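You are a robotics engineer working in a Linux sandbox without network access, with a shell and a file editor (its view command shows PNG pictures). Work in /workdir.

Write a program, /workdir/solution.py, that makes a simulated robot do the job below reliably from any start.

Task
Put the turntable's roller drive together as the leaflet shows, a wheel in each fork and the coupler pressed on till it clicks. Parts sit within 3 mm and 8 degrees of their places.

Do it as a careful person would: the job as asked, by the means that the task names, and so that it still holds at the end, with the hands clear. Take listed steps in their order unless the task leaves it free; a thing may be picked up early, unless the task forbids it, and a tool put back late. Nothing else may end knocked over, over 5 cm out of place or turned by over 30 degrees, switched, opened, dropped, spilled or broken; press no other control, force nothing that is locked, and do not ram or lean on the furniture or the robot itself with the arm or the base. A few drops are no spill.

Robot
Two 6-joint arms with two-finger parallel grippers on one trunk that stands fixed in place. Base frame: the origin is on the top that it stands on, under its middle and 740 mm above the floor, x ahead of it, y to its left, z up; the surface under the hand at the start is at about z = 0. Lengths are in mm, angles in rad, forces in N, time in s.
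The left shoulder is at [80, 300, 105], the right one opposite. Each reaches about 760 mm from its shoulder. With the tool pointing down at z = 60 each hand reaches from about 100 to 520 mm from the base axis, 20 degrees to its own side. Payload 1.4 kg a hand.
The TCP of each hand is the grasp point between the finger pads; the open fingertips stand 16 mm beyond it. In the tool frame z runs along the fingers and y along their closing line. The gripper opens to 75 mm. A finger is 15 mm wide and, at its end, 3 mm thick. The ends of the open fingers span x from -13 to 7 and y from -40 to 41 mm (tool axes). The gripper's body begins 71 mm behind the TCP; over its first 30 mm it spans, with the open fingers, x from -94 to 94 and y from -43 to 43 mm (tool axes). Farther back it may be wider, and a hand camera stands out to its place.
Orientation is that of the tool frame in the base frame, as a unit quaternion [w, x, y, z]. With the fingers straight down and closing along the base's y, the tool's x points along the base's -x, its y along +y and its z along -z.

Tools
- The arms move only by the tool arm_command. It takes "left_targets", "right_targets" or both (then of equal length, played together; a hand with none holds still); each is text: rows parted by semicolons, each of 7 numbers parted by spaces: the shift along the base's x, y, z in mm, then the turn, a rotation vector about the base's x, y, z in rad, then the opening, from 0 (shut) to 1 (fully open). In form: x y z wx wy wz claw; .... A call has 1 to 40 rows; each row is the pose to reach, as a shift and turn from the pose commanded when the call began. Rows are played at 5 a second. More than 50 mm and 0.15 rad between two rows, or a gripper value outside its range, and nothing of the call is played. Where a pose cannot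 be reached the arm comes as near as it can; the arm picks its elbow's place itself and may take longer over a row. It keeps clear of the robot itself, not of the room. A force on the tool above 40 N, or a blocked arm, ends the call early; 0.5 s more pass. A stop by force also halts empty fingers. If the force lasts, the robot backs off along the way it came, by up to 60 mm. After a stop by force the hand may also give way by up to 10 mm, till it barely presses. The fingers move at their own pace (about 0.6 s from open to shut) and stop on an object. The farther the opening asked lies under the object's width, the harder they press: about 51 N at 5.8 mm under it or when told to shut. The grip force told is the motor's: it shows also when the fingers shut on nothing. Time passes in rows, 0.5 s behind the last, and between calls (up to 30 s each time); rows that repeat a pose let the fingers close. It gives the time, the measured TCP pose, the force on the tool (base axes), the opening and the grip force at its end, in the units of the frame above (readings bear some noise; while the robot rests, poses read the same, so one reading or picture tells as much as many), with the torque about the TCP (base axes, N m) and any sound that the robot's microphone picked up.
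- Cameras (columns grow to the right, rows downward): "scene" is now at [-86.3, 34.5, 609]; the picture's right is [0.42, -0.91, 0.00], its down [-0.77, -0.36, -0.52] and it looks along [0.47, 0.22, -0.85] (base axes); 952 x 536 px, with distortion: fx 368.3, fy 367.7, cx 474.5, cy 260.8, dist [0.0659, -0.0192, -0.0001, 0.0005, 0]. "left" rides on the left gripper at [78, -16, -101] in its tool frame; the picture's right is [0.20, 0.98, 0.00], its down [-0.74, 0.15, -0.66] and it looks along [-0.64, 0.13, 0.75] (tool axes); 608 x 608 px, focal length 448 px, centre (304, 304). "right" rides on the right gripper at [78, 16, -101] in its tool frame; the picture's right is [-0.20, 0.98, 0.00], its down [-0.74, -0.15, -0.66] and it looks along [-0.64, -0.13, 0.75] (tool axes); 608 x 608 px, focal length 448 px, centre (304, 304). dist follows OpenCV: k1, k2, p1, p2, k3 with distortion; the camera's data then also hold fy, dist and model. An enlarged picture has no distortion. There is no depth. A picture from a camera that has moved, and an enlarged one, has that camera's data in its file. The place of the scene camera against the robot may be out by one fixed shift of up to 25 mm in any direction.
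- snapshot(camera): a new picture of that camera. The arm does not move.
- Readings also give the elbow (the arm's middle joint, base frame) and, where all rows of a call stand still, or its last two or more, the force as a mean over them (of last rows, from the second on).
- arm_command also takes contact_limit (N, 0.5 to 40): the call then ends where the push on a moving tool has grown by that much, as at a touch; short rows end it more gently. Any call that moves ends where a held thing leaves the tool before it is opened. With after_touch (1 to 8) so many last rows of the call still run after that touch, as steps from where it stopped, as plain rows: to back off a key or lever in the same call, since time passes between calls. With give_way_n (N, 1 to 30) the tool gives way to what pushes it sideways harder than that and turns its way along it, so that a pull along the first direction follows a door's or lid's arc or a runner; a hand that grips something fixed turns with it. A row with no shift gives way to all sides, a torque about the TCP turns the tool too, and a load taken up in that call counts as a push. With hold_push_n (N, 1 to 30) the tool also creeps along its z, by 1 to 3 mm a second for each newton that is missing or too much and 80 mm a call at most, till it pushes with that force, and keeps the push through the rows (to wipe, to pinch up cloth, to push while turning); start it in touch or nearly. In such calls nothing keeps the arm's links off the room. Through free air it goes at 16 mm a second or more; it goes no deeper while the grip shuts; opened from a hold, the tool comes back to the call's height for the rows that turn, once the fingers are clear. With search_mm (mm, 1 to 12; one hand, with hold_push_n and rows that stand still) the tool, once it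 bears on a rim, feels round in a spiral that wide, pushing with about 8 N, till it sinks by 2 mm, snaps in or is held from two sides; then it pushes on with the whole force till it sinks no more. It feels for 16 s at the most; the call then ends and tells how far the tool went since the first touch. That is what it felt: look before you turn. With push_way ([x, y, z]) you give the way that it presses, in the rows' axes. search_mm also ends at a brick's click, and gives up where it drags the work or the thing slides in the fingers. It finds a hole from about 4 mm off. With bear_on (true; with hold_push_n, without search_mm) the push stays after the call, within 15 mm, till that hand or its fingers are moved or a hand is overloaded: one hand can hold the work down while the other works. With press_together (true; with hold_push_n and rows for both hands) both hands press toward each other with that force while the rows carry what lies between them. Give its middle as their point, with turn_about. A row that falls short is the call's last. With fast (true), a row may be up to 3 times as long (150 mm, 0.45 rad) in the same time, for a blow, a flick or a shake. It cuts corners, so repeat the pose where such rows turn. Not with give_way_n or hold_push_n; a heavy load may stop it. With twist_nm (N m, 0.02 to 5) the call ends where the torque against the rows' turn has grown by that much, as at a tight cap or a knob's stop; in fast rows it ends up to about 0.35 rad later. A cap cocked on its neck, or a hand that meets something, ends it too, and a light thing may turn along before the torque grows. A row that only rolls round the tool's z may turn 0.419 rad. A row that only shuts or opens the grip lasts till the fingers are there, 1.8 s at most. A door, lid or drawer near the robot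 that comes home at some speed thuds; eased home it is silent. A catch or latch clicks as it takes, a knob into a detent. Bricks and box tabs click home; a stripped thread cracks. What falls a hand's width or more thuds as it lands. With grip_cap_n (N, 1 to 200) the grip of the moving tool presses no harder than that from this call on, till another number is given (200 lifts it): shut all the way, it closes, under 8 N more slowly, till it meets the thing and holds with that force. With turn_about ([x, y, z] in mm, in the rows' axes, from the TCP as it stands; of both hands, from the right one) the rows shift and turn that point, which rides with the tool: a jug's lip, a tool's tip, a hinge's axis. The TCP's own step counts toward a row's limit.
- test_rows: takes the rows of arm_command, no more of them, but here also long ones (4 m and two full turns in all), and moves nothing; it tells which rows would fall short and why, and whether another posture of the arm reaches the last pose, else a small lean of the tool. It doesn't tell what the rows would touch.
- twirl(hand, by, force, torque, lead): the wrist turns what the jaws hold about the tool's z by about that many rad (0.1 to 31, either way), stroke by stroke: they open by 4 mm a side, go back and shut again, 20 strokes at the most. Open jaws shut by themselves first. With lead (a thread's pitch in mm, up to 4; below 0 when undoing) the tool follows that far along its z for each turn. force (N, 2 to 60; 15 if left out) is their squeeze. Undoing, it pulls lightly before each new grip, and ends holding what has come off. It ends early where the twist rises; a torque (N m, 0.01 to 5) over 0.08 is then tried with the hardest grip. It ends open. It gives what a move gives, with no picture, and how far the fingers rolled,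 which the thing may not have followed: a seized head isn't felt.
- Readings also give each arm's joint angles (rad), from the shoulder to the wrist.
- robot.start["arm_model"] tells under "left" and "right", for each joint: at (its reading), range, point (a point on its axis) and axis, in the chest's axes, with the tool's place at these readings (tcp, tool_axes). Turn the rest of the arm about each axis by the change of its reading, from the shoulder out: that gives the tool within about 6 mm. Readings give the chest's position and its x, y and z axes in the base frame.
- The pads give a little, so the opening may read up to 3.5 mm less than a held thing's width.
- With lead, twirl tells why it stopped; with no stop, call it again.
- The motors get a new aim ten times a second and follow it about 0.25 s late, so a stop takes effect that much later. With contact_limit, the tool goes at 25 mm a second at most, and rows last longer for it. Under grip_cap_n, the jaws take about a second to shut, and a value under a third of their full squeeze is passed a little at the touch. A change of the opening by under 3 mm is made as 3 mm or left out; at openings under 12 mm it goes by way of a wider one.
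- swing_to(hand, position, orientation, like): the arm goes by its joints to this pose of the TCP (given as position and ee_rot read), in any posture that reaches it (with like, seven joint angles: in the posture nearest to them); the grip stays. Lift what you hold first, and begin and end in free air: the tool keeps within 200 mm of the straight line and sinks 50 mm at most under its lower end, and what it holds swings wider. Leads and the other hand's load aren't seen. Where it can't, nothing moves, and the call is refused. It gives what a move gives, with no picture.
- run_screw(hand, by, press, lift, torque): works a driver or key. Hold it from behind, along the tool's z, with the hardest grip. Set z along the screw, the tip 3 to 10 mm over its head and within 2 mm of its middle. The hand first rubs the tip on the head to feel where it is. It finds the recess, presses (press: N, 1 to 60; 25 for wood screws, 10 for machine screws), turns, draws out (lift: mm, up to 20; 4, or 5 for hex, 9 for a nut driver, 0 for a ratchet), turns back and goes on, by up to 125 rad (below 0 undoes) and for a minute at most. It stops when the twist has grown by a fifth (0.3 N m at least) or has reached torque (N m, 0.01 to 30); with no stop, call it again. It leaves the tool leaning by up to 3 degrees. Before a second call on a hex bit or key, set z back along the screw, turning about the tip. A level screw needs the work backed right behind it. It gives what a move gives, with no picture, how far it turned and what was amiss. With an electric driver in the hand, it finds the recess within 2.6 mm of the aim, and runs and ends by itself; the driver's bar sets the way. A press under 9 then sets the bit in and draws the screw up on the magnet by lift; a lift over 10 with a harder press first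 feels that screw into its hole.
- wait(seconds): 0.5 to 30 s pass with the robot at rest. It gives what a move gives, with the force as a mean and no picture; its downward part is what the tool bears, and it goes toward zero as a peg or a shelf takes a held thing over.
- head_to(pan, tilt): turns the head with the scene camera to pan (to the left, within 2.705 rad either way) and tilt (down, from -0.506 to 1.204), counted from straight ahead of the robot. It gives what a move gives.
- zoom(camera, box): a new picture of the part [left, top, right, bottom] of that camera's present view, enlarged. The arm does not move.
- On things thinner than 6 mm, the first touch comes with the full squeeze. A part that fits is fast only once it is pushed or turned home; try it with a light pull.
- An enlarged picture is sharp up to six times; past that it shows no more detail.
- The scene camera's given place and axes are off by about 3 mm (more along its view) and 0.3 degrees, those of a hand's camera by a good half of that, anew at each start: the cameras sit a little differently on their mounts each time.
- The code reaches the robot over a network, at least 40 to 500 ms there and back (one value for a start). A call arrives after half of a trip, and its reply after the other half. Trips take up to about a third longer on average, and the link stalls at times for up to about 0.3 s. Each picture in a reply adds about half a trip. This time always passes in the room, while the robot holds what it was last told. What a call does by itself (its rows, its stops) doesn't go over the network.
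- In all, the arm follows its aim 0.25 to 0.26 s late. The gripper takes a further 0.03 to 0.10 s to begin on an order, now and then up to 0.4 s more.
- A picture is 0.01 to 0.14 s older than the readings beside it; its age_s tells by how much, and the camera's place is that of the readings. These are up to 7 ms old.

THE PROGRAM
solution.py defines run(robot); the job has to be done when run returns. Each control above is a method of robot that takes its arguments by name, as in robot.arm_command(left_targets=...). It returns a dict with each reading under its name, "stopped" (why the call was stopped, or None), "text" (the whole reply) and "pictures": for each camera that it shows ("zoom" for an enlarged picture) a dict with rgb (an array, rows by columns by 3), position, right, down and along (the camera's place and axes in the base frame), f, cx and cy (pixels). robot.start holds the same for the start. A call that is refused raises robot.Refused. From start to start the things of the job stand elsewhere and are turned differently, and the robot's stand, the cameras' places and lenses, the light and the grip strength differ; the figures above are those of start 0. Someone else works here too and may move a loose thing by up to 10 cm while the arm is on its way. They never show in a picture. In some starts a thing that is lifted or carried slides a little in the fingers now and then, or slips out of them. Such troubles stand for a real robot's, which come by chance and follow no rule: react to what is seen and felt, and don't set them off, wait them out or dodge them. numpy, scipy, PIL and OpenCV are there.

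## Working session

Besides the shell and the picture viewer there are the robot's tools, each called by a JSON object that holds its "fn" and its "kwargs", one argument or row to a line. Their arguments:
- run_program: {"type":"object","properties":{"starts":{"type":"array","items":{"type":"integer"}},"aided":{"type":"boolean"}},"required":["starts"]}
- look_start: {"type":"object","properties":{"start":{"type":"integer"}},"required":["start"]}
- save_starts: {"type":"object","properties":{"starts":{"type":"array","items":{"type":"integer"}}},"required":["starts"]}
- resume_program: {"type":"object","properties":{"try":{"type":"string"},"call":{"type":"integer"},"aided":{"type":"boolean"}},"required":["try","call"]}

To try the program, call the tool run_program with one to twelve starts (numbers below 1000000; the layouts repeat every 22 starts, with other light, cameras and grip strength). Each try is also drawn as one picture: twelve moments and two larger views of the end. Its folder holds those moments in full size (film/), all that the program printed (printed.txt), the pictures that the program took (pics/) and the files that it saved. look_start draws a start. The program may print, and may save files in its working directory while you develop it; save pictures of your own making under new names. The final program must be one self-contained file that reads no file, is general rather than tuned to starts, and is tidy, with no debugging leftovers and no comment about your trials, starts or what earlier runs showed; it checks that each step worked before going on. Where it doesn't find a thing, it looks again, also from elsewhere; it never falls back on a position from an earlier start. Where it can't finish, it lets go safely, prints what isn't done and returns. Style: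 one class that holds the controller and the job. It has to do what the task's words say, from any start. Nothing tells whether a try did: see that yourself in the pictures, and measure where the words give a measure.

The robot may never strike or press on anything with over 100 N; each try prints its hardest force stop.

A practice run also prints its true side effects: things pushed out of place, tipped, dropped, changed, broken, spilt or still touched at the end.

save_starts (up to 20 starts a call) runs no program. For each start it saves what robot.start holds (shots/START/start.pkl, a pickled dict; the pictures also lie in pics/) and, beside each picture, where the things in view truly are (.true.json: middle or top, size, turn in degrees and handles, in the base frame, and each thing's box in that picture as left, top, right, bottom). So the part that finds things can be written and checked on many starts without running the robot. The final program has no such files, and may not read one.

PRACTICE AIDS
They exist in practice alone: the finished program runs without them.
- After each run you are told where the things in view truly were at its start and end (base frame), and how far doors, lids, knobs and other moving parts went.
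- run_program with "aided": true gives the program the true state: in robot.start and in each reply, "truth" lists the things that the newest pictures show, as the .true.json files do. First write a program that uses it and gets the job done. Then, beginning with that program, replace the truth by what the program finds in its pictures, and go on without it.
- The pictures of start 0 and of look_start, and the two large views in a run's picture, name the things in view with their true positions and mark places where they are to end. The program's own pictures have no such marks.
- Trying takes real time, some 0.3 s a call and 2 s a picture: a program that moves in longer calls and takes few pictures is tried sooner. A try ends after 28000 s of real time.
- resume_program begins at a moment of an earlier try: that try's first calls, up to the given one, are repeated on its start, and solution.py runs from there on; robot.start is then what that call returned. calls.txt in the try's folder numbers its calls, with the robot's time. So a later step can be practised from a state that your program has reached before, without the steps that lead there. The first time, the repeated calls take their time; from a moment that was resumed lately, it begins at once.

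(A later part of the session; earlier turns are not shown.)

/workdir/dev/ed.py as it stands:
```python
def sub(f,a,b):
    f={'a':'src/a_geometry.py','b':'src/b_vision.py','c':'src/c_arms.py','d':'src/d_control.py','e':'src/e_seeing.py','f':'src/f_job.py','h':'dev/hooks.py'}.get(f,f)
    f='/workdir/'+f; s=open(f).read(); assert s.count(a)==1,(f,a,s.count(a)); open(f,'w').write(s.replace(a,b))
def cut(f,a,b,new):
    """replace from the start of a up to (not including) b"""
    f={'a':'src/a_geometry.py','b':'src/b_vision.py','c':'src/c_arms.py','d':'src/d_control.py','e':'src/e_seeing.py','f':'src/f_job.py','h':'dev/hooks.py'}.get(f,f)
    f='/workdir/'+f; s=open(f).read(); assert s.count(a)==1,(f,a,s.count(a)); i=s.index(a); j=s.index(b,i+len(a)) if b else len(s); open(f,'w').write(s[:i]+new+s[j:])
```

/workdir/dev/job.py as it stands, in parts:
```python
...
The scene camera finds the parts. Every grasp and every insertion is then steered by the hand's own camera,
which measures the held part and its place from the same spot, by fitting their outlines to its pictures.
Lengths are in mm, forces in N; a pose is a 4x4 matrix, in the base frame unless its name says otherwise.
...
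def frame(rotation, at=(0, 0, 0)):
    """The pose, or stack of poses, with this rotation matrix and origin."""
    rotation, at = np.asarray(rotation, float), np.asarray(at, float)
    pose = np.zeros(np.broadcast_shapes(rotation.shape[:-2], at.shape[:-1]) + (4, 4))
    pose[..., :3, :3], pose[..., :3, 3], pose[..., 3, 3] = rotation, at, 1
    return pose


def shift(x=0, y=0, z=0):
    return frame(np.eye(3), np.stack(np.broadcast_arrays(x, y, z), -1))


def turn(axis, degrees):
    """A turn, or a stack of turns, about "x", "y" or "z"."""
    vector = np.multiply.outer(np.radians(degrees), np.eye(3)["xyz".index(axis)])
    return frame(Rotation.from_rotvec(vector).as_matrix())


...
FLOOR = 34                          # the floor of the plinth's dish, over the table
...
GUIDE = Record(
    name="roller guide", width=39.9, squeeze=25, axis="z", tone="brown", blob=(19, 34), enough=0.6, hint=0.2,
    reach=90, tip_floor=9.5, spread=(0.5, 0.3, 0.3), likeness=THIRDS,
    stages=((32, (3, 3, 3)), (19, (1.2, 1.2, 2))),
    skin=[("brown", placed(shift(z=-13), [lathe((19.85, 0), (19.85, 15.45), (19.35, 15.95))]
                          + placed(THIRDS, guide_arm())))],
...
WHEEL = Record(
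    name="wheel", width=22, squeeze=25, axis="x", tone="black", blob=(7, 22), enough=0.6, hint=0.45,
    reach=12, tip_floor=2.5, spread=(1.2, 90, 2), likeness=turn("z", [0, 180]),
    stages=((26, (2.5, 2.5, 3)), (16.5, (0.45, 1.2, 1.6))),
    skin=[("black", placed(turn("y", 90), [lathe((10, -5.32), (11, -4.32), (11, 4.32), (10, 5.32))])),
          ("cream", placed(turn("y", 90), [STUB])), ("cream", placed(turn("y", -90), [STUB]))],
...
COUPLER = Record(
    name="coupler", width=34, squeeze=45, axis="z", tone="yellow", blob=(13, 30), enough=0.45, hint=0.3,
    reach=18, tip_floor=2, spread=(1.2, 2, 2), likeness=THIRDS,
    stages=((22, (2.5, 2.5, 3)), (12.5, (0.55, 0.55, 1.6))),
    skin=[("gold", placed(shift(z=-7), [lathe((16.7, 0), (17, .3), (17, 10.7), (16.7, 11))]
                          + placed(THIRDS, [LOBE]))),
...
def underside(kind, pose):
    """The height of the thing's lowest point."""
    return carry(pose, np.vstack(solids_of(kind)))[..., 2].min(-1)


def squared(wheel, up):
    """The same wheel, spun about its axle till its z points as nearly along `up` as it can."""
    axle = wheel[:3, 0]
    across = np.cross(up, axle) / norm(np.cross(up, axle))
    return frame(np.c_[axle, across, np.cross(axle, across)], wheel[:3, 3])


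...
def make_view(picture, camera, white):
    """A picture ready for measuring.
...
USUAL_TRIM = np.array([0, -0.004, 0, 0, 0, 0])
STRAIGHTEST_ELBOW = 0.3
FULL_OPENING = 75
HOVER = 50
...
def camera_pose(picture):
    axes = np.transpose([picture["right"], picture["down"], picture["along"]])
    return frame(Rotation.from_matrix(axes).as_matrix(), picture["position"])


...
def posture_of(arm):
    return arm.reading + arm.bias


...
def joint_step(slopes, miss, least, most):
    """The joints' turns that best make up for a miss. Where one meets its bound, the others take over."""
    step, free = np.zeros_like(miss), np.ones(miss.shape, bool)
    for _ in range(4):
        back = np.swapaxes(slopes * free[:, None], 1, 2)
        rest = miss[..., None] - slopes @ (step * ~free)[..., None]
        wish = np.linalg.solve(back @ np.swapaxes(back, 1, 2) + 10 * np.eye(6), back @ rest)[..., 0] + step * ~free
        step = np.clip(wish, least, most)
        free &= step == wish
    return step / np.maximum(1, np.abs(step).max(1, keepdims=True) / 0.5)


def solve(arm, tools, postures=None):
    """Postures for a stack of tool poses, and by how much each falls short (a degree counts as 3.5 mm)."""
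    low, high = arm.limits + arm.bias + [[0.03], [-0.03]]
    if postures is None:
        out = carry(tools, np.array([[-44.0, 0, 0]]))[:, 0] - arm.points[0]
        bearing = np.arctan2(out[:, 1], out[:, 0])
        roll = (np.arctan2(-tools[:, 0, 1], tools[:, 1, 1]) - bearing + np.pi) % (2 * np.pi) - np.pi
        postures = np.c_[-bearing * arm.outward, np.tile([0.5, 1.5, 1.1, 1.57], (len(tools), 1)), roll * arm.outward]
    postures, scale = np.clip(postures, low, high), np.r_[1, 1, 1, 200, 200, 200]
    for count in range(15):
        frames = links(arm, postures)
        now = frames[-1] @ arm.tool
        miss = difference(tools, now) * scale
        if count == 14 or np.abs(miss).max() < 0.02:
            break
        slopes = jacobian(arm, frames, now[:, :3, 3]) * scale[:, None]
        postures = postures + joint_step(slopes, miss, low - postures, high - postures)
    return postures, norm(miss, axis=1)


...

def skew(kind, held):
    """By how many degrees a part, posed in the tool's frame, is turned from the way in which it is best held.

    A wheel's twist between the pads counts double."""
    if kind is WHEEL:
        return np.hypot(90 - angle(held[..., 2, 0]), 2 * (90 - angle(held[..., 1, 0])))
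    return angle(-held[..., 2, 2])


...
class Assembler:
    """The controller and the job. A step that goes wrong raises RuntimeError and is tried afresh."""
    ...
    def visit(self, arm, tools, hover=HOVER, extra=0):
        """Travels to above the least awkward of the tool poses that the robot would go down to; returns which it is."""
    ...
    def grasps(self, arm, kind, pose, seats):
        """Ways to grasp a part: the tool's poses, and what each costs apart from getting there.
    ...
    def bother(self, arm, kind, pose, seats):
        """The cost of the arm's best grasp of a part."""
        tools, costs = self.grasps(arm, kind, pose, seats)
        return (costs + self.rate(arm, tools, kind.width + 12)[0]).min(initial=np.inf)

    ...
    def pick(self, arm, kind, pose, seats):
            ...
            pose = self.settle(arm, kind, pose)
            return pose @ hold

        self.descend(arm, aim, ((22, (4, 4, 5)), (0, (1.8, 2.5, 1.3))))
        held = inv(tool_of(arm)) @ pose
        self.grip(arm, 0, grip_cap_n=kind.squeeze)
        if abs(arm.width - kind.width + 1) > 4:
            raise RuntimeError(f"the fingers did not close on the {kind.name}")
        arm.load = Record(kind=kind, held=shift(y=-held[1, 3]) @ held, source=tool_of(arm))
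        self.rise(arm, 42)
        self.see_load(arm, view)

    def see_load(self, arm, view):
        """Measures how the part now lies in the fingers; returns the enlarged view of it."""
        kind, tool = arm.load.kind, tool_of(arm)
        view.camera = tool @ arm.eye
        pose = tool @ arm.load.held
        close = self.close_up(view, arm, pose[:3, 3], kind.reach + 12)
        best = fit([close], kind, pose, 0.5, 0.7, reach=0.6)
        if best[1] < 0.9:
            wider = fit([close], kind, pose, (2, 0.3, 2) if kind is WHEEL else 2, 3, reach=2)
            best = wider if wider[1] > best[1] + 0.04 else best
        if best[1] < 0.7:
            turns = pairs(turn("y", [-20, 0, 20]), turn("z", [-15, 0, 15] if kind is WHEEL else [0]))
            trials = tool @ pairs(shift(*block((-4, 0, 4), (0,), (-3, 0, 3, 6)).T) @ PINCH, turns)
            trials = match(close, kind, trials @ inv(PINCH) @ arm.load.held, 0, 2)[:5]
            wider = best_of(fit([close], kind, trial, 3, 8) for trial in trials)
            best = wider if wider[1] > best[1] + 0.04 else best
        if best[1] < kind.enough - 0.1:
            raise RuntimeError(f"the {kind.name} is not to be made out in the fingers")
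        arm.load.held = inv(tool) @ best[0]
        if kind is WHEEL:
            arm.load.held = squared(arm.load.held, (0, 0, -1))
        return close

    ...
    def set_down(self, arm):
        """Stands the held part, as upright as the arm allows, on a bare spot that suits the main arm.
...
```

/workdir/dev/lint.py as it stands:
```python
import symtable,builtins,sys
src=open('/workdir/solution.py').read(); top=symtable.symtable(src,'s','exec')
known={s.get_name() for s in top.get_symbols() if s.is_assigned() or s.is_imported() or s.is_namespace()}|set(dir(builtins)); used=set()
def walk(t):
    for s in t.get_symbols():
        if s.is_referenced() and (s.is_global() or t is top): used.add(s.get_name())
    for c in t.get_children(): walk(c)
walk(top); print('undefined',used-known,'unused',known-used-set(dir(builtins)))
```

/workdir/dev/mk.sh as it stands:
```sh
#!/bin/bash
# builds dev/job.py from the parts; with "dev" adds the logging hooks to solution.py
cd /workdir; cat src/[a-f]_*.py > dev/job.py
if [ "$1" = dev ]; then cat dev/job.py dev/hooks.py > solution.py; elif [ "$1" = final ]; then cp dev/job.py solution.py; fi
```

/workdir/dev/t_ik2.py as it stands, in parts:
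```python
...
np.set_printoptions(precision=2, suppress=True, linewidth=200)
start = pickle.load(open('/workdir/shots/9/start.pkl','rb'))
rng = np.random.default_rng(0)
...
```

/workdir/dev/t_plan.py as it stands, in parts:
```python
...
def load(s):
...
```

```bash
cd /workdir; . dev/env; grep -v "REC\|fit \|ease" runs/042_start4402/log.txt | cut -c1-230 | sed -n '/SEATED/,$p' | head -90
```

```text
[56 70s] SEATED roller guide 0 guide h0.0
[56 70s] withdraw
[56 70s] fetch wheel 
[56 70s] find wheel
[56 70s] park left 15
[58 72s]    TRUTH pli[265, -218, 30]73/0 gui[254, -229, 42]133/0 whe[362, -496, 11]-20/0 whe[317, -509, 11]63/0 whe[94, -538, 11]124/0 cou[95, -428, 9]-171/0
[61 72s] park left
[61 72s]    bother left inf
[61 72s]    bother right 0.4
[61 72s] pick right wheel  
[62 76s] grip right 35 -> 35.3 0.1
[64 82s]    follow r [  86.29 -531.52   60.97] err [ 0.32  0.07 -0.06] dq [ 4. -3.  3. -3.  3. -1.] F [0.2, 0.7, 1.0] w 35.3
[64 82s]    visit right lean 0 q [-1.38  0.03  2.01  1.11  1.58 -0.41]
[65 82s]    TRUTH pli[265, -218, 30]73/0 gui[254, -229, 42]133/0 whe[362, -496, 11]-20/0 whe[317, -509, 11]63/0 whe[94, -538, 11]124/0 cou[95, -428, 9]-171/0
[68 84s]    follow r [  92.81 -539.36   60.54] err [ 0.92  0.81 -0.47] dq [ 2.  2. -0.  2. -2.  4.] F [-1.0, 2.6, -1.9] w 35.3
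[68 84s]    visit right lean 0 q [-1.37  0.06  1.97  1.11  1.57 -0.38]
[68 84s] descend right  
[69 84s]    AIM [ 0.59 -1.53 50.44] [ 0.14 -0.15 -0.28]
[70 85s]    follow r [  93.15 -540.11   33.34] err [-1.23 -0.99  0.99] dq [-6. -5.  0. -2. -1. -1.] F [0.7, -0.6, 0.9] w 35.3
[71 85s]    AIM [ 0.11 -0.76 22.71] [-0.28 -0.04 -0.23]
[72 86s]    follow r [  94.22 -540.41   11.65] err [ 0.34 -0.52  0.9 ] dq [-0. -6.  2. -3. -2. -1.] F [0.3, -1.1, 0.4] w 35.3
[73 86s]    AIM [-1.22 -0.55  1.01] [-0.23 -0.07 -0.01]
[74 88s] grip right 0 -> 20.7 21.0
[75 89s]    follow r [  93.39 -539.3    52.67] err [-0.5   0.45  0.2 ] dq [-2. -3.  2. -0. -0.  2.] F [-0.1, 0.7, -1.3] w 20.7
[76 89s]    held [ 1.29 -0.13 11.24] [  -0.37   -0.   -179.84] skew 0.4
[76 89s] insert wheel 0
[78 96s]    REPLY arm_command stopped in row 27 (right hand): the held thing left the tool; the commanded pose is now the measured one ['stopped in row 27 (right hand): the held thing left the tool; the commanded pose is now the m
[79 97s] !! TROUBLE in follow the wheel slipped out of the fingers
[79 97s] withdraw
[79 97s] inspect wheel 0
[82 103s]    follow r [ 335.41 -234.42  105.05] err [ 0.8  -0.6   0.02] dq [-2. -2.  2. -5. -0. -4.] F [2.1, -0.2, 0.8] w 0.0
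[82 103s]    visit right lean 0 q [0.16 0.19 1.65 1.3  1.57 0.47]
[82 103s] check wheel 0
[83 103s]    TRUTH pli[265, -218, 30]73/0 gui[254, -229, 42]133/0 whe[362, -496, 11]-20/0 whe[317, -509, 11]63/0 whe[343, -266, 44]-152/107 cou[95, -428, 9]-171/0
[83 103s]    bias [ 0.88  0.16 -0.11  1.52 -2.55 -0.83] plinth [ 261.12 -206.73   33.94] h-17.7 t[-0.01  0.02]
[84 103s] TROUBLE NOT SEATED wheel 0 guide h0.0
[86 111s]    follow r [ 337.37 -231.15  105.19] err [ 0.01 -0.13  0.24] dq [-2.  1. -2.  2. -2.  2.] F [2.0, 0.3, 1.5] w 0.0
[86 111s]    visit right lean 0 q [ 0.36  0.15  1.7   1.3   1.57 -0.9 ]
[86 111s] check wheel 0
[87 111s]    TRUTH pli[265, -218, 30]73/0 gui[254, -229, 42]133/0 whe[362, -496, 11]-20/0 whe[317, -509, 11]63/0 whe[343, -266, 44]-152/107 cou[95, -428, 9]-171/0
[87 111s]    bias [ 0.88  0.13 -0.11  1.66 -2.32 -0.79] plinth [ 257.97 -207.21   33.89] h-17.6 t[-0.01 -0.21]
[88 111s] TROUBLE NOT SEATED wheel 0 guide h-0.1
[88 111s] fetch wheel 
[88 111s] find wheel
[89 111s]    TRUTH pli[265, -218, 30]73/0 gui[254, -229, 42]133/0 whe[362, -496, 11]-20/0 whe[317, -509, 11]63/0 whe[343, -266, 44]-152/107 cou[95, -428, 9]-171/0
[90 111s] park left
[90 111s]    bother left inf
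[90 111s]    bother right 111.5
[90 111s] pick right wheel  
[91 114s] grip right 35 -> 35.0 0.0
[93 117s]    follow r [ 334.25 -256.76   93.58] err [-0.38 -0.49 -0.51] dq [-1. -3.  6. -4.  1.  0.] F [-0.5, 0.1, 0.6] w 35.0
[93 117s]    visit right lean 3 q [ 0.35  0.02  1.89  1.21  1.62 -1.4 ]
[94 117s]    TRUTH pli[265, -218, 30]73/0 gui[254, -229, 42]133/0 whe[362, -496, 11]-20/0 whe[317, -509, 11]63/0 whe[343, -266, 44]-152/107 cou[95, -428, 9]-171/0
[97 120s]    follow r [ 332.34 -259.12   94.03] err [-1.89 -0.7  -0.15] dq [-1. -4.  5.  3. -2. -3.] F [-1.6, -1.0, -1.3] w 35.0
[97 120s]    visit right lean 3 q [ 0.34  0.02  1.89  1.23  1.62 -1.41]
[97 120s] descend right  
[98 120s]    AIM [ 2.58  1.45 49.65] [-0.01  0.28 -0.02]
[99 121s]    follow r [ 334.81 -257.75   67.53] err [0.32 0.59 1.19] dq [ 2. -2. -3.  2.  1.  0.] F [0.2, -0.5, 0.8] w 35.0
[100 121s]    AIM [ 1.62 -0.44 23.17] [-0.03 -0.05 -0.14]
[101 122s]    follow r [ 334.65 -256.86   45.68] err [-0.03  0.29  1.37] dq [ 0. -5. -1.  2. -1. -0.] F [0.9, 0.3, 0.5] w 35.0
[104 125s]    AIM [-0.12 -0.34  0.61] [ 0.11 -0.08  0.16]
[105 127s] grip right 0 -> 22.7 22.4
[106 129s]    follow r [ 333.08 -258.28   86.22] err [-1.57 -0.47 -0.81] dq [-1. -1.  4.  2. -2.  0.] F [0.6, 0.6, -1.8] w 22.7
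[107 129s]    held [ 0.84 -0.09 11.62] [ 54.21  43.09 -92.01] skew 83.1
[107 129s] set_down right
[109 130s]    TRUTH pli[265, -218, 30]73/0 gui[254, -229, 42]133/0 whe[362, -496, 11]-20/0 whe[317, -509, 11]63/0 whe[342, -267, 86]-152/107 cou[95, -428, 9]-171/0
[111 132s]    TRUTH pli[265, -218, 30]73/0 gui[254, -229, 42]133/0 whe[362, -496, 11]-20/0 whe[317, -509, 11]63/0 whe[342, -267, 86]-152/107 cou[95, -428, 9]-171/0
[111 132s] Traceback (most recent call last):
  File "solution.py", line 1469, in run
    try: job.run()
         ~~~~~~~^^
  File "solution.py", line 1315, in run
    if self.setbacks > MOST_SETBACKS or self.next_step():
                                        ~~~~~~~~~~~~~~^^
  File "solution.py", line 1301, in next_step
    self.fetch(kind, self.seats(kind, number))
    ~~~~~~~~~~^^^^^^^^^^^^^^^^^^^^^^^^^^^^^^^^
  File "solution.py", line 1393, in g
    try: r = f(self, *a, **k)
             ~^^^^^^^^^^^^^^^
  File "solution.py", line 1169, in fetch
    self.set_down(arm)
    ~~~~~~~~~~~~~^^^^^
  File "solution.py", line 1393, in g
    try: r = f(self, *a, **k)
             ~^^^^^^^^^^^^^^^
  File "solution.py", line 1148, in set_down
    goal = tools[self.visit(arm, tools, 40, costs.ravel())]
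                 ~~~~~~~~~~^^^^^^^^^^^^^^^^^^^^^^^^^^^^^^^
  File "solution.py", line 1393, in g
```

```bash
cd /workdir; . dev/env; grep -n "TROUBLE" runs/042_start4410/log.txt | cut -c1-200;  grep -v "REC" runs/042_start4410/log.txt | grep -B45 -A6 "REPLY.*force" | cut -c1-220 | head -130
```

```text
213:[104 118s] !! TROUBLE in follow the wheel slipped out of the fingers
614:[309 355s] !! TROUBLE in follow the right arm was stopped: stopped in row 3 (right hand): the force on the tool passed its limit at 40 N (the readings are from after the stop); the commanded pose 
652:[325 374s] !! TROUBLE in follow the right arm was stopped: stopped in row 2 (right hand): the force on the tool passed its limit at 40 N (the readings are from after the stop); the commanded pose 
[284 322s]    held [-0.66 -0.18  9.12] [ -10.91   -0.03 -179.35] skew 7.0
[284 322s]    fit whole 0.89 [ 309.54 -228.37   47.04] h50.2 t[ 0.02 -0.03] moved [-0.01  0.02  0.  ] [ 0.   -0.    0.05]
[284 322s]    fit whole 0.79 [ 309.57 -228.39   47.04] h50.1 t[ 0.02 -0.03] moved [ 0.03 -0.02 -0.  ] [-0.    0.   -0.07]
[284 322s]    AIM [-1.96 -0.21 16.41] [-0.53 -0.15 -0.26]
[286 328s]    ease r err [ 0.44  0.3  -0.  ] dq [ 1.  1. -1.  1. -0.  3.] trim [-2. -1. -2. -1. -1. -1.] F [0.0, 0.0, -0.3]
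[286 328s] SINKS 8.5 True 8.4
[288 331s]    ease r err [-0.48  0.56  0.88] dq [ 0. -3. -1. -0.  2.  4.] trim [-2. -1. -2. -1. -1. -1.] F [0.8, 0.4, 0.2]
[288 331s] SINKS 4.520541998964319 True 5.4
[288 331s] release right
[289 333s] grip right 32 -> 31.9 0.1
[290 334s]    follow r [ 337.31 -302.73   96.54] err [-0.24  0.02  0.6 ] dq [ 0.  2. -4.  5.  0.  0.] F [1.2, 0.2, -0.3] w 31.9
[290 334s] check wheel 2
[291 334s]    TRUTH pli[302, -223, 30]140/0 gui[312, -209, 42]-39/0 whe[223, -210, 45]-9/90 whe[352, -160, 45]-129/1 whe[331, -296, 45]111/0
[291 334s]    fit plinth 0.92 [ 309.36 -229.28   34.35] h50.3 t[0.03 0.09] moved [-0.6  -0.55  0.31] [-0.13  0.01  0.01]
[291 334s]    bias [-0.98 -0.   -0.28 -1.57  0.31 -0.11] plinth [ 309.43 -229.1    34.1 ] h50.3 t[0.04 0.06]
[291 334s]    fit whole 0.89 [ 309.38 -228.56   47.1 ] h51.3 t[0.04 0.06] moved [ 0.33  0.19 -0.  ] [0.   0.   1.21]
[292 334s]    fit wheel 0.65 [ 338.23 -302.96   44.4 ] h-68.4 t[3.66 2.31] moved [-0.19  0.09 -0.75] [-2.25  3.62  0.24]
[292 334s] SEATED wheel 2 guide h1.0
[292 334s] withdraw
[292 334s] fetch coupler 
[292 334s] find coupler
[292 334s] park left 15
[294 335s]    TRUTH pli[302, -223, 30]140/0 gui[312, -209, 42]-39/0 whe[223, -210, 45]-9/90 whe[352, -160, 45]-129/1 whe[331, -296, 45]111/0 cou[648, -404, 9]73/0
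[294 335s]    fit plinth 0.90 [ 309.09 -222.59   34.23] h50.4 t[ 0.1  -0.06] moved [-0.34  1.51  0.13] [0.12 0.06 0.1 ]
[295 335s]    fit coupler 0.88 [ 662.03 -406.89    1.89] h73.3 t[-2.51  1.26] moved [-4.6   2.56  3.5 ] [-1.22 -2.53 -1.64]
[295 335s]    fit coupler 0.90 [ 659.78 -405.69    3.68] h73.7 t[-2.32  1.17] moved [ 0.41 -0.04 -0.45] [-1.15 -2.33 -1.28]
[295 335s] park left
[295 335s]    bother left inf
[295 335s]    bother right 160.9
[295 335s] pick right coupler  
[296 338s] grip right 47 -> 47.1 0.1
[298 344s]    follow r [ 652.61 -402.92   68.41] err [ 0.28 -0.24 10.2 ] dq [ -1. -14.  -9.   7.  -1.   5.] F [1.6, 0.3, 0.0] w 47.1
[298 344s]    visit right lean 32 q [-0.16  1.14  0.32  1.09  1.64  0.11]
[299 344s]    TRUTH pli[302, -223, 30]140/0 gui[312, -209, 42]-39/0 whe[223, -210, 45]-9/90 whe[352, -160, 45]-129/1 whe[331, -296, 45]111/0 cou[648, -404, 9]73/0
[300 344s]    fit coupler 0.83 [ 654.7  -418.35    9.3 ] h73.5 t[-2.4   1.28] moved [ 0.93 -0.82 -0.71] [-1.25 -2.42 -1.44]
[300 344s]    fit coupler 0.83 [ 654.7  -418.35    9.3 ] h73.5 t[-2.4   1.28] moved [ 4.41 -2.02 -3.71] [-1.25 -2.42 -1.44]
[302 346s]    follow r [ 650.75 -418.02   50.38] err [-0.71 -0.7  -8.02] dq [ -2.  -1.  30. -17.  -4.  -1.] F [1.6, 0.0, 0.4] w 47.1
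[302 346s]    visit right lean 33 q [-0.19  1.16  0.35  1.06  1.63  0.08]
[302 346s] descend right  
[303 346s]    fit coupler 0.84 [ 654.39 -417.21    8.  ] h73.7 t[-2.23  0.93] moved [-0.08  0.64 -0.21] [0.18 0.1  0.34]
[303 346s]    AIM [-19.22  -1.99  36.39] [-0.14 -0.67 -0.26]
[304 348s]    follow r [ 653.98 -416.42   25.6 ] err [-0.24  0.65 -5.49] dq [  1.  -9.  39. -24.  -0.  -0.] F [-3.8, 1.1, 0.2] w 47.1
[306 352s]    ease r err [ 1.84 -1.03 -1.85] dq [-1.  2.  4. -1.  2. -0.] trim [-2. -1. -2. -1. -1. -1.] F [0.9, -0.3, -0.9]
[307 352s]    fit coupler 0.82 [ 654.59 -416.76    7.88] h73.8 t[-2.09  1.03] moved [0.37 0.29 0.13] [-0.16  0.1   0.22]
[307 352s]    AIM [-9.61 -1.56 16.78] [ 0.14  0.21 -0.33]
[308 353s]    REPLY arm_command stopped in row 3 (right hand): the force on the tool passed its limit at 40 N (the readings are from after the stop); the commanded pose is now the measured one ['stops so far: 1, the hard
[309 355s]    REPLY wait None ['stops so far: 1, the hardest at 40 N']
[309 355s] !! TROUBLE in follow the right arm was stopped: stopped in row 3 (right hand): the force on the tool passed its limit at 40 N (the readings are from after the stop); the commanded pose is now the measured one
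[309 355s] withdraw
[310 356s]    REPLY swing_to None ['stops so far: 1, the hardest at 40 N']
[311 359s]    REPLY arm_command None ['stops so far: 1, the hardest at 40 N']
[311 359s]    follow r [ 555.07 -396.67   84.94] err [-2.1  -0.98 -0.41] dq [ -2. -18.  38. -14.   2.  -3.] F [-2.7, -0.1, -2.1] w 47.1
[311 359s] fetch coupler 
[311 359s] find coupler
[312 359s]    TRUTH pli[302, -223, 30]140/0 gui[312, -209, 42]-39/0 whe[223, -210, 45]-9/90 whe[352, -160, 45]-129/1 whe[331, -296, 45]111/0 cou[648, -404, 9]73/0
[313 359s]    fit coupler 0.79 [ 652.87 -414.1     3.01] h73.2 t[-1.58  0.5 ] moved [-2.79  1.13  2.25] [-0.47 -1.59 -1.83]
[313 359s]    fit coupler 0.79 [ 652.88 -414.1     3.  ] h73.2 t[-1.59  0.5 ] moved [-5.74  2.37  5.36] [-0.47 -1.6  -1.82]
[313 359s]    fit coupler 0.79 [ 652.86 -414.1     3.02] h73.2 t[-1.58  0.51] moved [ 1.65 -0.85 -0.86] [-0.69 -1.51 13.15]
[313 359s]    fit coupler 0.80 [ 652.87 -414.1     3.01] h73.2 t[-1.58  0.53] moved [-2.79  1.13  2.25] [-0.71 -1.51 13.16]
[313 359s] park left
[313 359s]    bother left inf
[313 359s]    bother right 166.5
[313 359s] pick right coupler  
[314 363s]    REPLY arm_command None ['stops so far: 1, the hardest at 40 N']
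[314 363s] grip right 47 -> 47.1 0.0
[316 365s]    REPLY arm_command None ['stops so far: 1, the hardest at 40 N']
[316 365s]    follow r [ 644.62 -411.16   57.16] err [-0.54  0.52 -0.96] dq [  1.  20. -39.  23.   3.   7.] F [0.9, 0.8, 0.0] w 47.1
[316 365s]    visit right lean 32 q [-0.21  1.17  0.29  1.13  1.45 -0.22]
[317 365s]    TRUTH pli[302, -223, 30]140/0 gui[312, -209, 42]-39/0 whe[223, -210, 45]-9/90 whe[352, -160, 45]-129/1 whe[331, -296, 45]111/0 cou[648, -404, 9]73/0
[318 365s]    fit coupler 0.80 [ 654.56 -416.87    8.96] h73.4 t[-2.79  0.43] moved [ 2.05 -0.14 -1.  ] [-0.39 -2.79 -1.57]
[318 365s]    fit coupler 0.80 [ 654.58 -416.87    8.95] h73.4 t[-2.79  0.48] moved [-1.17  0.38  1.95] [-0.8  -2.73 13.34]
[320 370s]    REPLY arm_command None ['stops so far: 1, the hardest at 40 N']
[320 370s]    follow r [ 648.97 -415.96   57.68] err [-1.76 -0.1  -0.57] dq [-1. -0.  0.  7.  1. -1.] F [-1.5, 0.9, 0.7] w 47.1
[320 370s]    visit right lean 33 q [-0.22  1.16  0.33  1.09  1.43 -0.24]
[320 370s] descend right  
[321 370s]    fit coupler 0.80 [ 652.29 -417.06    4.96] h72.9 t[-2.07  0.23] moved [-1.75 -0.41 -3.21] [ 0.16  0.58 -0.31]
[321 370s]    AIM [-24.49   0.97  45.27] [-0.4  -1.51  0.19]
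[322 371s]    REPLY arm_command None ['stops so far: 1, the hardest at 40 N']
[322 371s]    follow r [ 654.26 -415.89   31.54] err [1.8  1.12 1.69] dq [  3.  -5.   7. -10.   0.   0.] F [-0.6, 0.8, 0.4] w 47.1
[323 371s]    fit coupler 0.83 [ 653.75 -415.81    7.85] h73.9 t[-1.87 -0.11] moved [1.2  1.22 1.32] [0.29 0.35 1.05]
[323 371s]    AIM [-12.2   -0.11  18.71] [-0.41 -0.84 -0.92]
[324 372s]    REPLY arm_command stopped in row 2 (right hand): the force on the tool passed its limit at 40 N (the readings are from after the stop); the commanded pose is now the measured one ['stops so far: 2, the hard
[325 374s]    REPLY wait None ['stops so far: 2, the hardest at 40 N']
[325 374s] !! TROUBLE in follow the right arm was stopped: stopped in row 2 (right hand): the force on the tool passed its limit at 40 N (the readings are from after the stop); the commanded pose is now the measured one
[325 374s] withdraw
[326 375s]    REPLY swing_to None ['stops so far: 2, the hardest at 40 N']
[327 377s]    REPLY arm_command None ['stops so far: 2, the hardest at 40 N']
[327 377s]    follow r [ 556.05 -400.74   81.09] err [-1.47  0.58 -0.52] dq [ -1. -41.  84. -42.  -2.   4.] F [3.3, -0.4, 0.2] w 47.1
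```

```bash
cd /workdir; . dev/env; sed -n '/^\[327 /,$p' runs/042_start4410/log.txt | grep -v "REC\|fit \|REPLY\|TRUTH" | cut -c1-200 | head -50; for d in runs/0[1-4]*; do s=${d##*start}; if [ $((s % 22)) = 10 ] && [ -f $d/log.txt ]; then echo == $d; sed -n '/pick right coupler/,/grip right 0/p' $d/log.txt | grep "visit\|follow\|ease" | head -9| cut -c1-190; fi; done
```

```text
[327 377s]    follow r [ 556.05 -400.74   81.09] err [-1.47  0.58 -0.52] dq [ -1. -41.  84. -42.  -2.   4.] F [3.3, -0.4, 0.2] w 47.1
[327 377s] fetch coupler 
[327 377s] find coupler
[329 377s] park left
[329 377s]    bother left inf
[329 377s]    bother right 205.7
[329 377s] pick right coupler  
[330 379s] grip right 47 -> 47.1 0.1
[333 384s]    follow r [ 656.51 -414.64   66.86] err [-1.16  1.32  7.66] dq [  2. -11.  -9.  16.   0.  -1.] F [-2.7, -0.2, -0.1] w 47.1
[333 384s]    visit right lean 40 q [-0.23  0.93  0.78  0.75  1.39 -0.22]
[337 389s]    follow r [ 653.66 -413.15   53.68] err [-1.67  0.39 -5.5 ] dq [-1. 12. -9. 13. -4. -1.] F [-1.4, -0.6, -0.5] w 47.1
[337 389s]    visit right lean 40 q [-0.2   0.92  0.85  0.7   1.52 -0.06]
[337 389s] descend right  
[338 389s]    AIM [-26.68   1.25  34.59] [ 0.42  0.84 -0.31]
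[339 390s]    follow r [ 653.03 -415.89   30.81] err [-1.57 -1.37 -0.6 ] dq [-2.  1. -2.  8.  1. -1.] F [3.8, 0.3, -0.2] w 47.1
[340 390s]    AIM [-11.88   1.15  17.26] [-0.16 -0.43 -0.09]
[341 391s]    follow r [ 655.11 -416.72   18.8 ] err [1.03 0.41 9.56] dq [  1. -24.  15. -12.   1.  -1.] F [0.9, 0.2, 0.8] w 47.1
[343 396s]    ease r err [-1.67  0.1   1.75] dq [-1. -3. -4.  4. -3. -1.] trim [ 0. -4.  0.  0.  0.  0.] F [1.1, -0.7, 0.4]
[344 396s]    AIM [-2.05 -1.38  1.57] [ 0.17 -0.36  0.2 ]
[346 400s]    ease r err [0.42 0.74 0.47] dq [ 1. -1. -0.  4. -1.  2.] trim [ 0. -3.  2. -2.  1.  0.] F [-0.2, -1.5, 0.0]
[347 400s]    AIM [0.31 0.26 0.54] [0.18 0.13 0.1 ]
[348 402s] grip right 0 -> 32.6 41.7
[349 404s]    follow r [ 652.9  -414.23   45.61] err [-0.05  0.88 -5.38] dq [ 2.  9.  0. -2.  2. -0.] F [2.7, -0.1, -1.1] w 32.6
[350 404s]    held [ 1.18  0.06 12.98] [-26.26  31.   -76.89] skew 37.5
[350 404s] set_down right
[356 411s]    follow r [ 520.58 -339.5    50.16] err [ 0.93  0.62 -2.55] dq [ 1.  5.  3. -8. -2.  0.] F [2.3, -1.1, -0.6] w 32.6
[356 411s]    visit right lean 23 q [-0.1   0.55  1.38  0.83  1.47 -0.26]
[357 412s]    follow r [ 519.27 -340.83   24.31] err [-0.38 -0.71  1.61] dq [-1. -6.  3. -0.  1.  0.] F [2.0, -0.9, 0.4] w 32.6
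[358 414s]    follow r [ 519.89 -339.97   11.79] err [0.24 0.15 2.08] dq [ 1. -4. -1.  2.  1.  0.] F [-0.1, 1.0, 1.2] w 32.6
[358 414s] release right
[359 415s] grip right 44 -> 44.4 0.1
[360 416s]    follow r [ 519.43 -341.13   54.34] err [-0.05 -0.82 -3.7 ] dq [-1.  7.  3. -5.  2. -0.] F [0.7, -0.3, -0.3] w 44.4
[360 416s] park right
[362 420s]    follow r [ 224.4  -344.63  113.79] err [ 0.68 -0.76  0.29] dq [ 4. -4.  0. -4.  8.  6.] F [1.2, -1.1, 0.3] w 44.4
[362 420s] find coupler
[363 420s] park left 15
[366 422s] park left
[366 422s]    bother left inf
[366 422s]    bother right 2.2
[366 422s] pick right coupler  
[367 424s] grip right 47 -> 47.5 0.0
[369 430s]    follow r [ 517.72 -333.42   59.52] err [ 0.16 -1.07  1.77] dq [ -2. -17.  23. -17.  -0.  -3.] F [-1.0, -0.6, -1.3] w 47.5
[369 430s]    visit right lean 3 q [-0.13  0.92  0.71  1.46  1.58  0.73]
[373 432s]    follow r [ 513.24 -340.78   55.96] err [-1.18 -0.55 -1.21] dq [ 1. -1.  7. -2.  6. -3.] F [-1.3, 0.7, -1.0] w 47.5
[373 432s]    visit right lean 1 q [-0.16  0.91  0.73  1.49  1.59  0.9 ]
[373 432s] descend right  
[374 432s]    AIM [ 0.84 -0.09 49.54] [-0.14 -0.23  0.68]
[375 434s]    follow r [ 514.53 -343.21   30.46] err [ 0.6  -0.86  1.55] dq [ -1.   2. -11.   6.  -0.  -5.] F [2.4, -0.4, 0.6] w 47.5
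[376 434s]    AIM [-0.36 -0.32 22.94] [0.21 0.12 0.  ]
[377 435s]    follow r [ 515.23 -342.27    9.25] err [0.48 0.88 1.78] dq [ 3. -1. -6.  4.  2. -1.] F [0.4, -0.3, 0.7] w 47.5
== runs/018_start10
[246 466s]    follow r [ 654.33 -404.6    63.8 ] err [-1.51  0.19  3.57] dq [ -0.   5. -27.  26.  -0.  -1.] F [-4.5, 1.1, -1.0] w 47.6
[249 472s]    follow r [ 634.78 -418.85   46.48] err [-1.46  0.53 -5.65] dq [ 0.  6.  7. -1. -1. -1.] F [3.5, -0.7, 0.8] w 47.6
[252 477s]    follow r [ 626.59 -417.17    9.06] err [ 1.4  -1.53  0.63] dq [  -4. -185.  378. -202.   -7.   -4.] F [-4.1, 0.2, -0.7] w 47.6
[255 481s]    follow r [ 612.75 -415.45   43.72] err [-0.25 -0.92 -9.76] dq [ -2. -67. 174. -91.  -1.   0.] F [-0.6, -0.1, 0.2] w 47.6
[259 487s]    follow r [ 624.83 -417.65   20.89] err [-4.02  0.26 -4.4 ] dq [  -0. -174.  368. -175.    1.   -1.] F [-2.5, 0.5, -0.6] w 47.6
[262 492s]    follow r [ 652.7  -423.25   54.45] err [-1.08 -1.4  -4.78] dq [-3.  8. -1.  2. -4. -4.] F [6.4, -0.2, 1.3] w 47.6
[266 496s]    follow r [ 652.64 -421.     27.29] err [-1.13  0.76 -4.09] dq [ 2.  8. -4.  7.  3.  1.] F [3.7, 0.0, 0.4] w 47.6
[267 500s]    ease r err [ 1.31 -0.52 -0.6 ] dq [-0.  2.  0.  2.  1.  1.] trim [ 0. -3. -0.  0.  0. -1.] F [0.3, -0.2, 0.8]
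[269 503s]    follow r [ 654.42 -422.15   84.08] err [ 1.45 -0.23  4.  ] dq [  0.  -9.   7. -11.   0.   0.] F [-3.4, 0.6, -1.4] w 47.6
== runs/022_start10
== runs/024_start10
[275 448s]    follow r [ 655.88 -406.16   64.45] err [ 0.25 -1.11  5.25] dq [-1. -9. -0. -0.  3.  2.] F [-6.7, 1.2, -1.2] w 47.2
[275 448s]    visit right lean 40 q [-0.13  0.93  0.79  0.75  1.78  0.26]
[279 452s]    follow r [ 653.58 -421.73   64.03] err [-0.84 -0.8   4.07] dq [  1. -12.  10.  -4.   8.  -0.] F [0.8, 0.4, -0.3] w 47.2
[279 452s]    visit right lean 40 q [-0.16  0.94  0.78  0.76  1.79  0.26]
[281 455s]    follow r [ 654.97 -421.52   37.32] err [ 0.87 -0.2   5.79] dq [ -0.  -4. -12.  10.  -0.   1.] F [1.4, 0.4, 0.6] w 47.2
[283 460s]    ease r err [-0.94 -0.08  1.2 ] dq [-0. -4.  3. -1. -0.  1.] trim [-0. -2. -1.  1. -0.  0.] F [-1.5, 0.5, 0.6]
[285 462s]    follow r [ 653.71 -420.87   11.79] err [-0.31  0.66  2.49] dq [ 0. -8.  5. -1. -2.  1.] F [0.7, 0.1, 2.0] w 47.2
[287 467s]    ease r err [-2.5  -0.43  2.4 ] dq [-2. -5. -4.  4. -3. -2.] trim [-0. -0. -2.  2. -0. -0.] F [-1.1, 0.9, 0.2]
[290 472s]    ease r err [ 0.68 -1.95 -1.79] dq [-4.  0.  7. -7. -1.  1.] trim [ 0.  2. -0.  0.  1.  1.] F [-3.0, 0.9, 0.6]
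== runs/033_start142
[329 502s]    follow r [ 654.33 -406.72   62.21] err [-1.5  -0.23  2.97] dq [ -1.  -1. -13.  19.   1.   4.] F [-4.2, 0.7, -0.7] w 46.9
[329 502s]    visit right lean 40 q [-0.13  0.92  0.82  0.73  1.79  0.26]
[333 508s]    follow r [ 656.85 -416.32   64.52] err [0.63 1.63 4.23] dq [  3. -10.   5.  -4.   2.   4.] F [-7.0, 1.1, -2.1] w 46.9
[333 508s]    visit right lean 40 q [-0.15  0.95  0.76  0.76  1.79  0.27]
[335 510s]    follow r [ 654.61 -420.     33.47] err [-0.27  0.66  2.1 ] dq [ 2. -8.  7. -3.  2.  2.] F [2.4, 0.0, 0.7] w 46.9
[337 512s]    follow r [ 655.4  -420.5    16.74] err [0.29 0.26 7.25] dq [  0. -17.   7.  -2.  -0.   0.] F [0.1, 1.0, 0.9] w 46.9
[339 517s]    ease r err [ 1.36  0.5  -0.84] dq [ 0.  4. -5.  5. -2.  0.] trim [-0. -2. -3.  1. -1.  0.] F [-0.5, 0.4, -1.2]
[368 566s]    follow r [ 363.77 -487.9    58.15] err [-0.91  0.13  0.91] dq [-1. -2.  0.  4. -0. -2.] F [0.7, -0.3, 0.8] w 47.5
[368 566s]    visit right lean 1 q [-0.47  0.46  1.47  1.21  1.56 -0.82]
== runs/038_start2210
== runs/042_start4410
[298 344s]    follow r [ 652.61 -402.92   68.41] err [ 0.28 -0.24 10.2 ] dq [ -1. -14.  -9.   7.  -1.   5.] F [1.6, 0.3, 0.0] w 47.1
[298 344s]    visit right lean 32 q [-0.16  1.14  0.32  1.09  1.64  0.11]
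[302 346s]    follow r [ 650.75 -418.02   50.38] err [-0.71 -0.7  -8.02] dq [ -2.  -1.  30. -17.  -4.  -1.] F [1.6, 0.0, 0.4] w 47.1
[302 346s]    visit right lean 33 q [-0.19  1.16  0.35  1.06  1.63  0.08]
[304 348s]    follow r [ 653.98 -416.42   25.6 ] err [-0.24  0.65 -5.49] dq [  1.  -9.  39. -24.  -0.  -0.] F [-3.8, 1.1, 0.2] w 47.1
[306 352s]    ease r err [ 1.84 -1.03 -1.85] dq [-1.  2.  4. -1.  2. -0.] trim [-2. -1. -2. -1. -1. -1.] F [0.9, -0.3, -0.9]
[309 355s] !! TROUBLE in follow the right arm was stopped: stopped in row 3 (right hand): the force on the tool passed its limit at 40 N (the readings are from after the stop); the commanded
[311 359s]    follow r [ 555.07 -396.67   84.94] err [-2.1  -0.98 -0.41] dq [ -2. -18.  38. -14.   2.  -3.] F [-2.7, -0.1, -2.1] w 47.1
[316 365s]    follow r [ 644.62 -411.16   57.16] err [-0.54  0.52 -0.96] dq [  1.  20. -39.  23.   3.   7.] F [0.9, 0.8, 0.0] w 47.1
```

```bash
cd /workdir; . dev/env; ls runs/042_start4410/ov | tr '\n' ' ' | tail -c 900; ls runs/042_start4410/pics | grep png | tr '\n' ' ' | tail -c 1000
```

```text
whole.jpg 0275_wheel.jpg 0275_whole.jpg 0279_plinth.jpg 0279_whole.jpg 0280_wheel.jpg 0280_whole.jpg 0283_plinth.jpg 0283_whole.jpg 0284_wheel.jpg 0284_whole.jpg 0291_plinth.jpg 0291_whole.jpg 0292_wheel.jpg 0294_plinth.jpg 0295_coupler.jpg 0300_coupler.jpg 0303_coupler.jpg 0307_coupler.jpg 0313_coupler.jpg 0318_coupler.jpg 0321_coupler.jpg 0323_coupler.jpg 0329_coupler.jpg 0335_coupler.jpg 0338_coupler.jpg 0340_coupler.jpg 0344_coupler.jpg 0347_coupler.jpg 0350_coupler.jpg 0365_plinth.jpg 0366_coupler.jpg 0371_coupler.jpg 0374_coupler.jpg 0376_coupler.jpg 0380_coupler.jpg 0383_coupler.jpg 0387_plinth.jpg 0388_coupler.jpg 0390_plinth.jpg 0391_coupler.jpg 0393_plinth.jpg 0394_coupler.jpg 0397_plinth.jpg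 0398_coupler.jpg 0401_plinth.jpg 0402_coupler.jpg 0419_plinth.jpg 0419_whole.jpg 0420_wheel.jpg 0423_plinth.jpg 0423_whole.jpg 0424_wheel.jpg 0427_plinth.jpg 0427_whole.jpg 0428_wheel.jpg zoom.png 264_right.png 265_zoom.png 268_right.png 269_zoom.png 277_right.png 278_zoom.png 280_scene.png 281_zoom.png 282_zoom.png 283_zoom.png 287_right.png 288_zoom.png 291_zoom.png 293_zoom.png 295_zoom.png 299_zoom.png 302_right.png 303_zoom.png 305_right.png 306_zoom.png 310_right.png 311_zoom.png 315_right.png 316_zoom.png 323_right.png 324_zoom.png 326_scene.png 327_zoom.png 331_right.png 332_zoom.png 335_zoom.png 339_zoom.png 345_right.png 346_zoom.png 350_right.png 351_zoom.png 354_zoom.png 356_zoom.png 362_right.png 363_zoom.png 368_right.png 369_zoom.png 372_zoom.png 374_zoom.png 379_zoom.png 382_zoom.png 385_zoom.png 387_scene.png 389_scene.png 398_right.png 400_scene.png 401_zoom.png 405_right.png 406_zoom.png 409_zoom.png 411_zoom.png 415_zoom.png 418_zoom.png 423_right.png 424_zoom.png 426_right.png 427_zoom.png 429_right.png 430_zoom.png 433_right.png 434_zoom.png 437_right.png 438_zoom.png 456_right.png 457_zoom.png 460_right.png 461_zoom.png 464_right.png 465_zoom.png 
```

```bash
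cd /workdir; . dev/env; python - <<'E'
from ed import *
sub('c', "STRAIGHTEST_ELBOW = 0.3\n", "STRAIGHTEST_ELBOW = 0.55\n")
E
dev/mk.sh; echo limit only; python dev/t_ik2.py | grep -v " old dz"; cp dev/job.py dev/job_tmp.py
for c in 10 30 100; do sed "s/+ 10 \* np.eye(6), back @ rest/+ (10 + $c * norm(miss, axis=1))[:, None, None] * np.eye(6), back @ rest/" dev/job_tmp.py > dev/job.py; echo damping $c;  python dev/t_ik2.py | grep -v " old dz"; done; dev/mk.sh
```

```text
limit only
left reach old 8872 new 8899 lost 0 differ 0 time 0.830040693283081 1.396202802658081
   20 new dz pct [ 5.    8.09 11.9  17.41 25.33] side max 29.4 turn max 5.0 short<10 8751 lie 0.0 jump 0.18
   50 new dz pct [ 9.97 16.32 25.2  35.67 63.29] side max 66.5 turn max 12.3 short<10 7384 lie 0.0 jump 0.41
right reach old 4124 new 8946 lost 4 differ 0 time 0.8174419403076172 1.344233512878418
   20 new dz pct [ 3.15  7.24 12.59 17.74 24.42] side max 32.0 turn max 5.8 short<10 8816 lie 0.0 jump 0.19
   50 new dz pct [ 8.87 17.31 25.86 35.86 58.04] side max 71.0 turn max 12.2 short<10 7420 lie 0.0 jump 0.39
damping 10
left reach old 8872 new 8899 lost 0 differ 0 time 0.8124299049377441 1.358837366104126
   20 new dz pct [ 5.    8.09 11.91 17.44 25.33] side max 29.6 turn max 5.0 short<10 8756 lie 0.0 jump 0.18
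   50 new dz pct [ 9.97 16.32 25.2  35.73 57.85] side max 50.0 turn max 12.3 short<10 7392 lie 0.0 jump 0.41
right reach old 4124 new 8946 lost 4 differ 0 time 0.8127849102020264 1.3964283466339111
   20 new dz pct [ 3.15  7.24 12.59 17.74 24.42] side max 25.9 turn max 5.8 short<10 8818 lie 0.0 jump 0.19
   50 new dz pct [ 8.87 17.31 25.86 35.93 59.96] side max 68.6 turn max 12.0 short<10 7426 lie 0.0 jump 0.39
damping 30
left reach old 8872 new 8899 lost 0 differ 0 time 0.8241879940032959 1.3664093017578125
   20 new dz pct [ 5.    8.09 11.93 17.44 25.65] side max 20.0 turn max 5.0 short<10 8759 lie 0.0 jump 0.18
   50 new dz pct [ 9.97 16.32 25.2  35.8  54.36] side max 41.6 turn max 10.0 short<10 7404 lie 0.0 jump 0.41
right reach old 4124 new 8946 lost 4 differ 0 time 0.819892168045044 1.416684627532959
   20 new dz pct [ 3.15  7.24 12.59 17.75 24.47] side max 25.9 turn max 4.7 short<10 8821 lie 0.0 jump 0.19
   50 new dz pct [ 8.87 17.31 25.86 36.02 55.4 ] side max 38.8 turn max 10.7 short<10 7447 lie 0.0 jump 0.39
damping 100
left reach old 8872 new 8898 lost 1 differ 0 time 0.7906248569488525 1.2807459831237793
   20 new dz pct [ 5.    8.09 11.94 17.48 20.87] side max 15.6 turn max 3.5 short<10 8775 lie 0.0 jump 0.18
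   50 new dz pct [ 9.97 16.32 25.2  35.9  52.03] side max 24.5 turn max 8.2 short<10 7418 lie 0.0 jump 0.41
right reach old 4124 new 8945 lost 4 differ 0 time 0.7910616397857666 1.307375431060791
   20 new dz pct [ 3.15  7.24 12.61 17.77 22.32] side max 12.9 turn max 3.5 short<10 8832 lie 0.0 jump 0.19
   50 new dz pct [ 8.87 17.31 25.86 36.03 51.13] side max 27.1 turn max 8.0 short<10 7464 lie 0.0 jump 0.39
```

```bash
cd /workdir; . dev/env; python - <<'E'
from ed import *
sub('c', """    step, free = np.zeros_like(miss), np.ones(miss.shape, bool)
""", """    step, free = np.zeros_like(miss), np.ones(miss.shape, bool)
    damping = np.multiply.outer(10 + 100 * norm(miss, axis=1), np.eye(6))
""")
sub('c', "np.swapaxes(back, 1, 2) + 10 * np.eye(6), back", "np.swapaxes(back, 1, 2) + damping, back")
sub('c', "np.abs(miss).max() < 0.02", "np.all(np.abs(miss) < 0.02)")
sub('c', '''def skew(kind, held):''', '''def pinched(kind, held):
    """A part's pose in the tool's frame, in its usual form: a wheel is spun till its z lies between the pads."""
    if kind is WHEEL:
        return squared(held, np.cross((0, 1, 0), held[:3, 0]) * np.copysign(1, held[0, 0]))
    return held


def skew(kind, held):''')
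sub('f', "held=shift(y=-held[1, 3]) @ held, source", "held=pinched(kind, shift(y=-held[1, 3]) @ held), source")
sub('f', """        arm.load.held = inv(tool) @ best[0]
        if kind is WHEEL:
            arm.load.held = squared(arm.load.held, (0, 0, -1))
""", """        arm.load.held = pinched(kind, inv(tool) @ best[0])
""")
E
dev/mk.sh; python dev/lint.py; python dev/t_ik2.py | grep -v " old dz"; cat > dev/t_fuzz.py <<'E'
# planning on odd part poses, with a stub robot: nothing but RuntimeError may be raised
import pickle, traceback, warnings, collections, sys
warnings.simplefilter('error')
from job import *
import job
start = pickle.load(open('/workdir/shots/9/start.pkl','rb'))
class Stub:
    class Refused(Exception): pass
    start = start
rng = np.random.default_rng(int(sys.argv[1]) if len(sys.argv) > 1 else 0)
J = Assembler(Stub); J.plinth = shift(330, 200, FLOOR); J.leaflet = shift(520, 240)
J.travel = lambda arm, goal, beyond=(): True
J.reach = J.follow = lambda *a, **k: None
J.release = lambda arm: None
sc = start['pictures']['scene']; view = make_view(sc, camera_pose(sc), J.white['scene'])
J.survey = lambda pan: view
C = collections.Counter()
for n in range(240):
    kind = (WHEEL, WHEEL, COUPLER, GUIDE)[n % 4]; arm = J.arms[n % 7 == 0]
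    R = Rotation.random(random_state=rng).as_matrix()
    pose = frame(R, (rng.uniform(-100, 750), rng.uniform(-700, 700), 0))
    if n % 3 == 0: pose = shift(*pose[:3, 3]) @ turn('z', rng.uniform(0, 360)) @ turn('y', rng.choice([0, 90, -90, 180, 56, 89, 107]))
    pose = shift(z=rng.choice([0, 34, -15]) - underside(kind, pose)) @ pose
    try:
        stage = 'grasp'; arm.load = None
        if kind is WHEEL: pose = squared(pose, (0, 0, 1))
        seats = J.seats(kind, 0); J.bother(arm, kind, pose, seats)
        tools, costs = J.grasps(arm, kind, pose, seats); C['empty'] += not len(tools)
        change = np.abs(solve(arm, shift(z=HOVER) @ tools)[0] - posture_of(arm))
        best = J.visit(arm, tools, extra=costs + 2 * change[:, 5] + 8 * (change.max(1) > 0.2))
        stage = 'set_down'
        held = inv(tools[best]) @ pose
        arm.load = Record(kind=kind, held=pinched(kind, held), source=tools[best]); J.set_down(arm); C['ok'] += 1
    except RuntimeError: C['trouble ' + stage] += 1
    except Exception as e:
        C['CRASH %s %s %s' % (stage, kind.name, repr(e)[:70])] += 1
        if sum(v for k, v in C.items() if k.startswith('CRASH')) < 4: traceback.print_exc(limit=-3)
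print(C)
E
timeout 550 python dev/t_fuzz.py
```

```text
undefined set() unused {'run'}
left reach old 8872 new 8898 lost 1 differ 0 time 0.8350424766540527 1.4050514698028564
   20 new dz pct [ 5.    8.09 11.94 17.48 20.87] side max 15.6 turn max 3.5 short<10 8775 lie 0.0 jump 0.18
   50 new dz pct [ 9.97 16.32 25.2  35.9  52.03] side max 24.5 turn max 8.2 short<10 7418 lie 0.0 jump 0.41
right reach old 4124 new 8945 lost 4 differ 0 time 0.8480441570281982 1.3541793823242188
   20 new dz pct [ 3.15  7.24 12.61 17.77 22.32] side max 12.9 turn max 3.5 short<10 8832 lie 0.0 jump 0.19
   50 new dz pct [ 8.87 17.31 25.86 36.03 51.13] side max 27.1 turn max 8.0 short<10 7464 lie 0.0 jump 0.39
Counter({'trouble grasp': 151, 'ok': 89, 'empty': 2})Exception ignored in: <_io.FileIO name='/workdir/shots/9/start.pkl' mode='rb' closefd=True>
Traceback (most recent call last):
  File "/workdir/dev/t_fuzz.py", line 6, in <module>
    start = pickle.load(open('/workdir/shots/9/start.pkl','rb'))
ResourceWarning: unclosed file <_io.BufferedReader name='/workdir/shots/9/start.pkl'>
```

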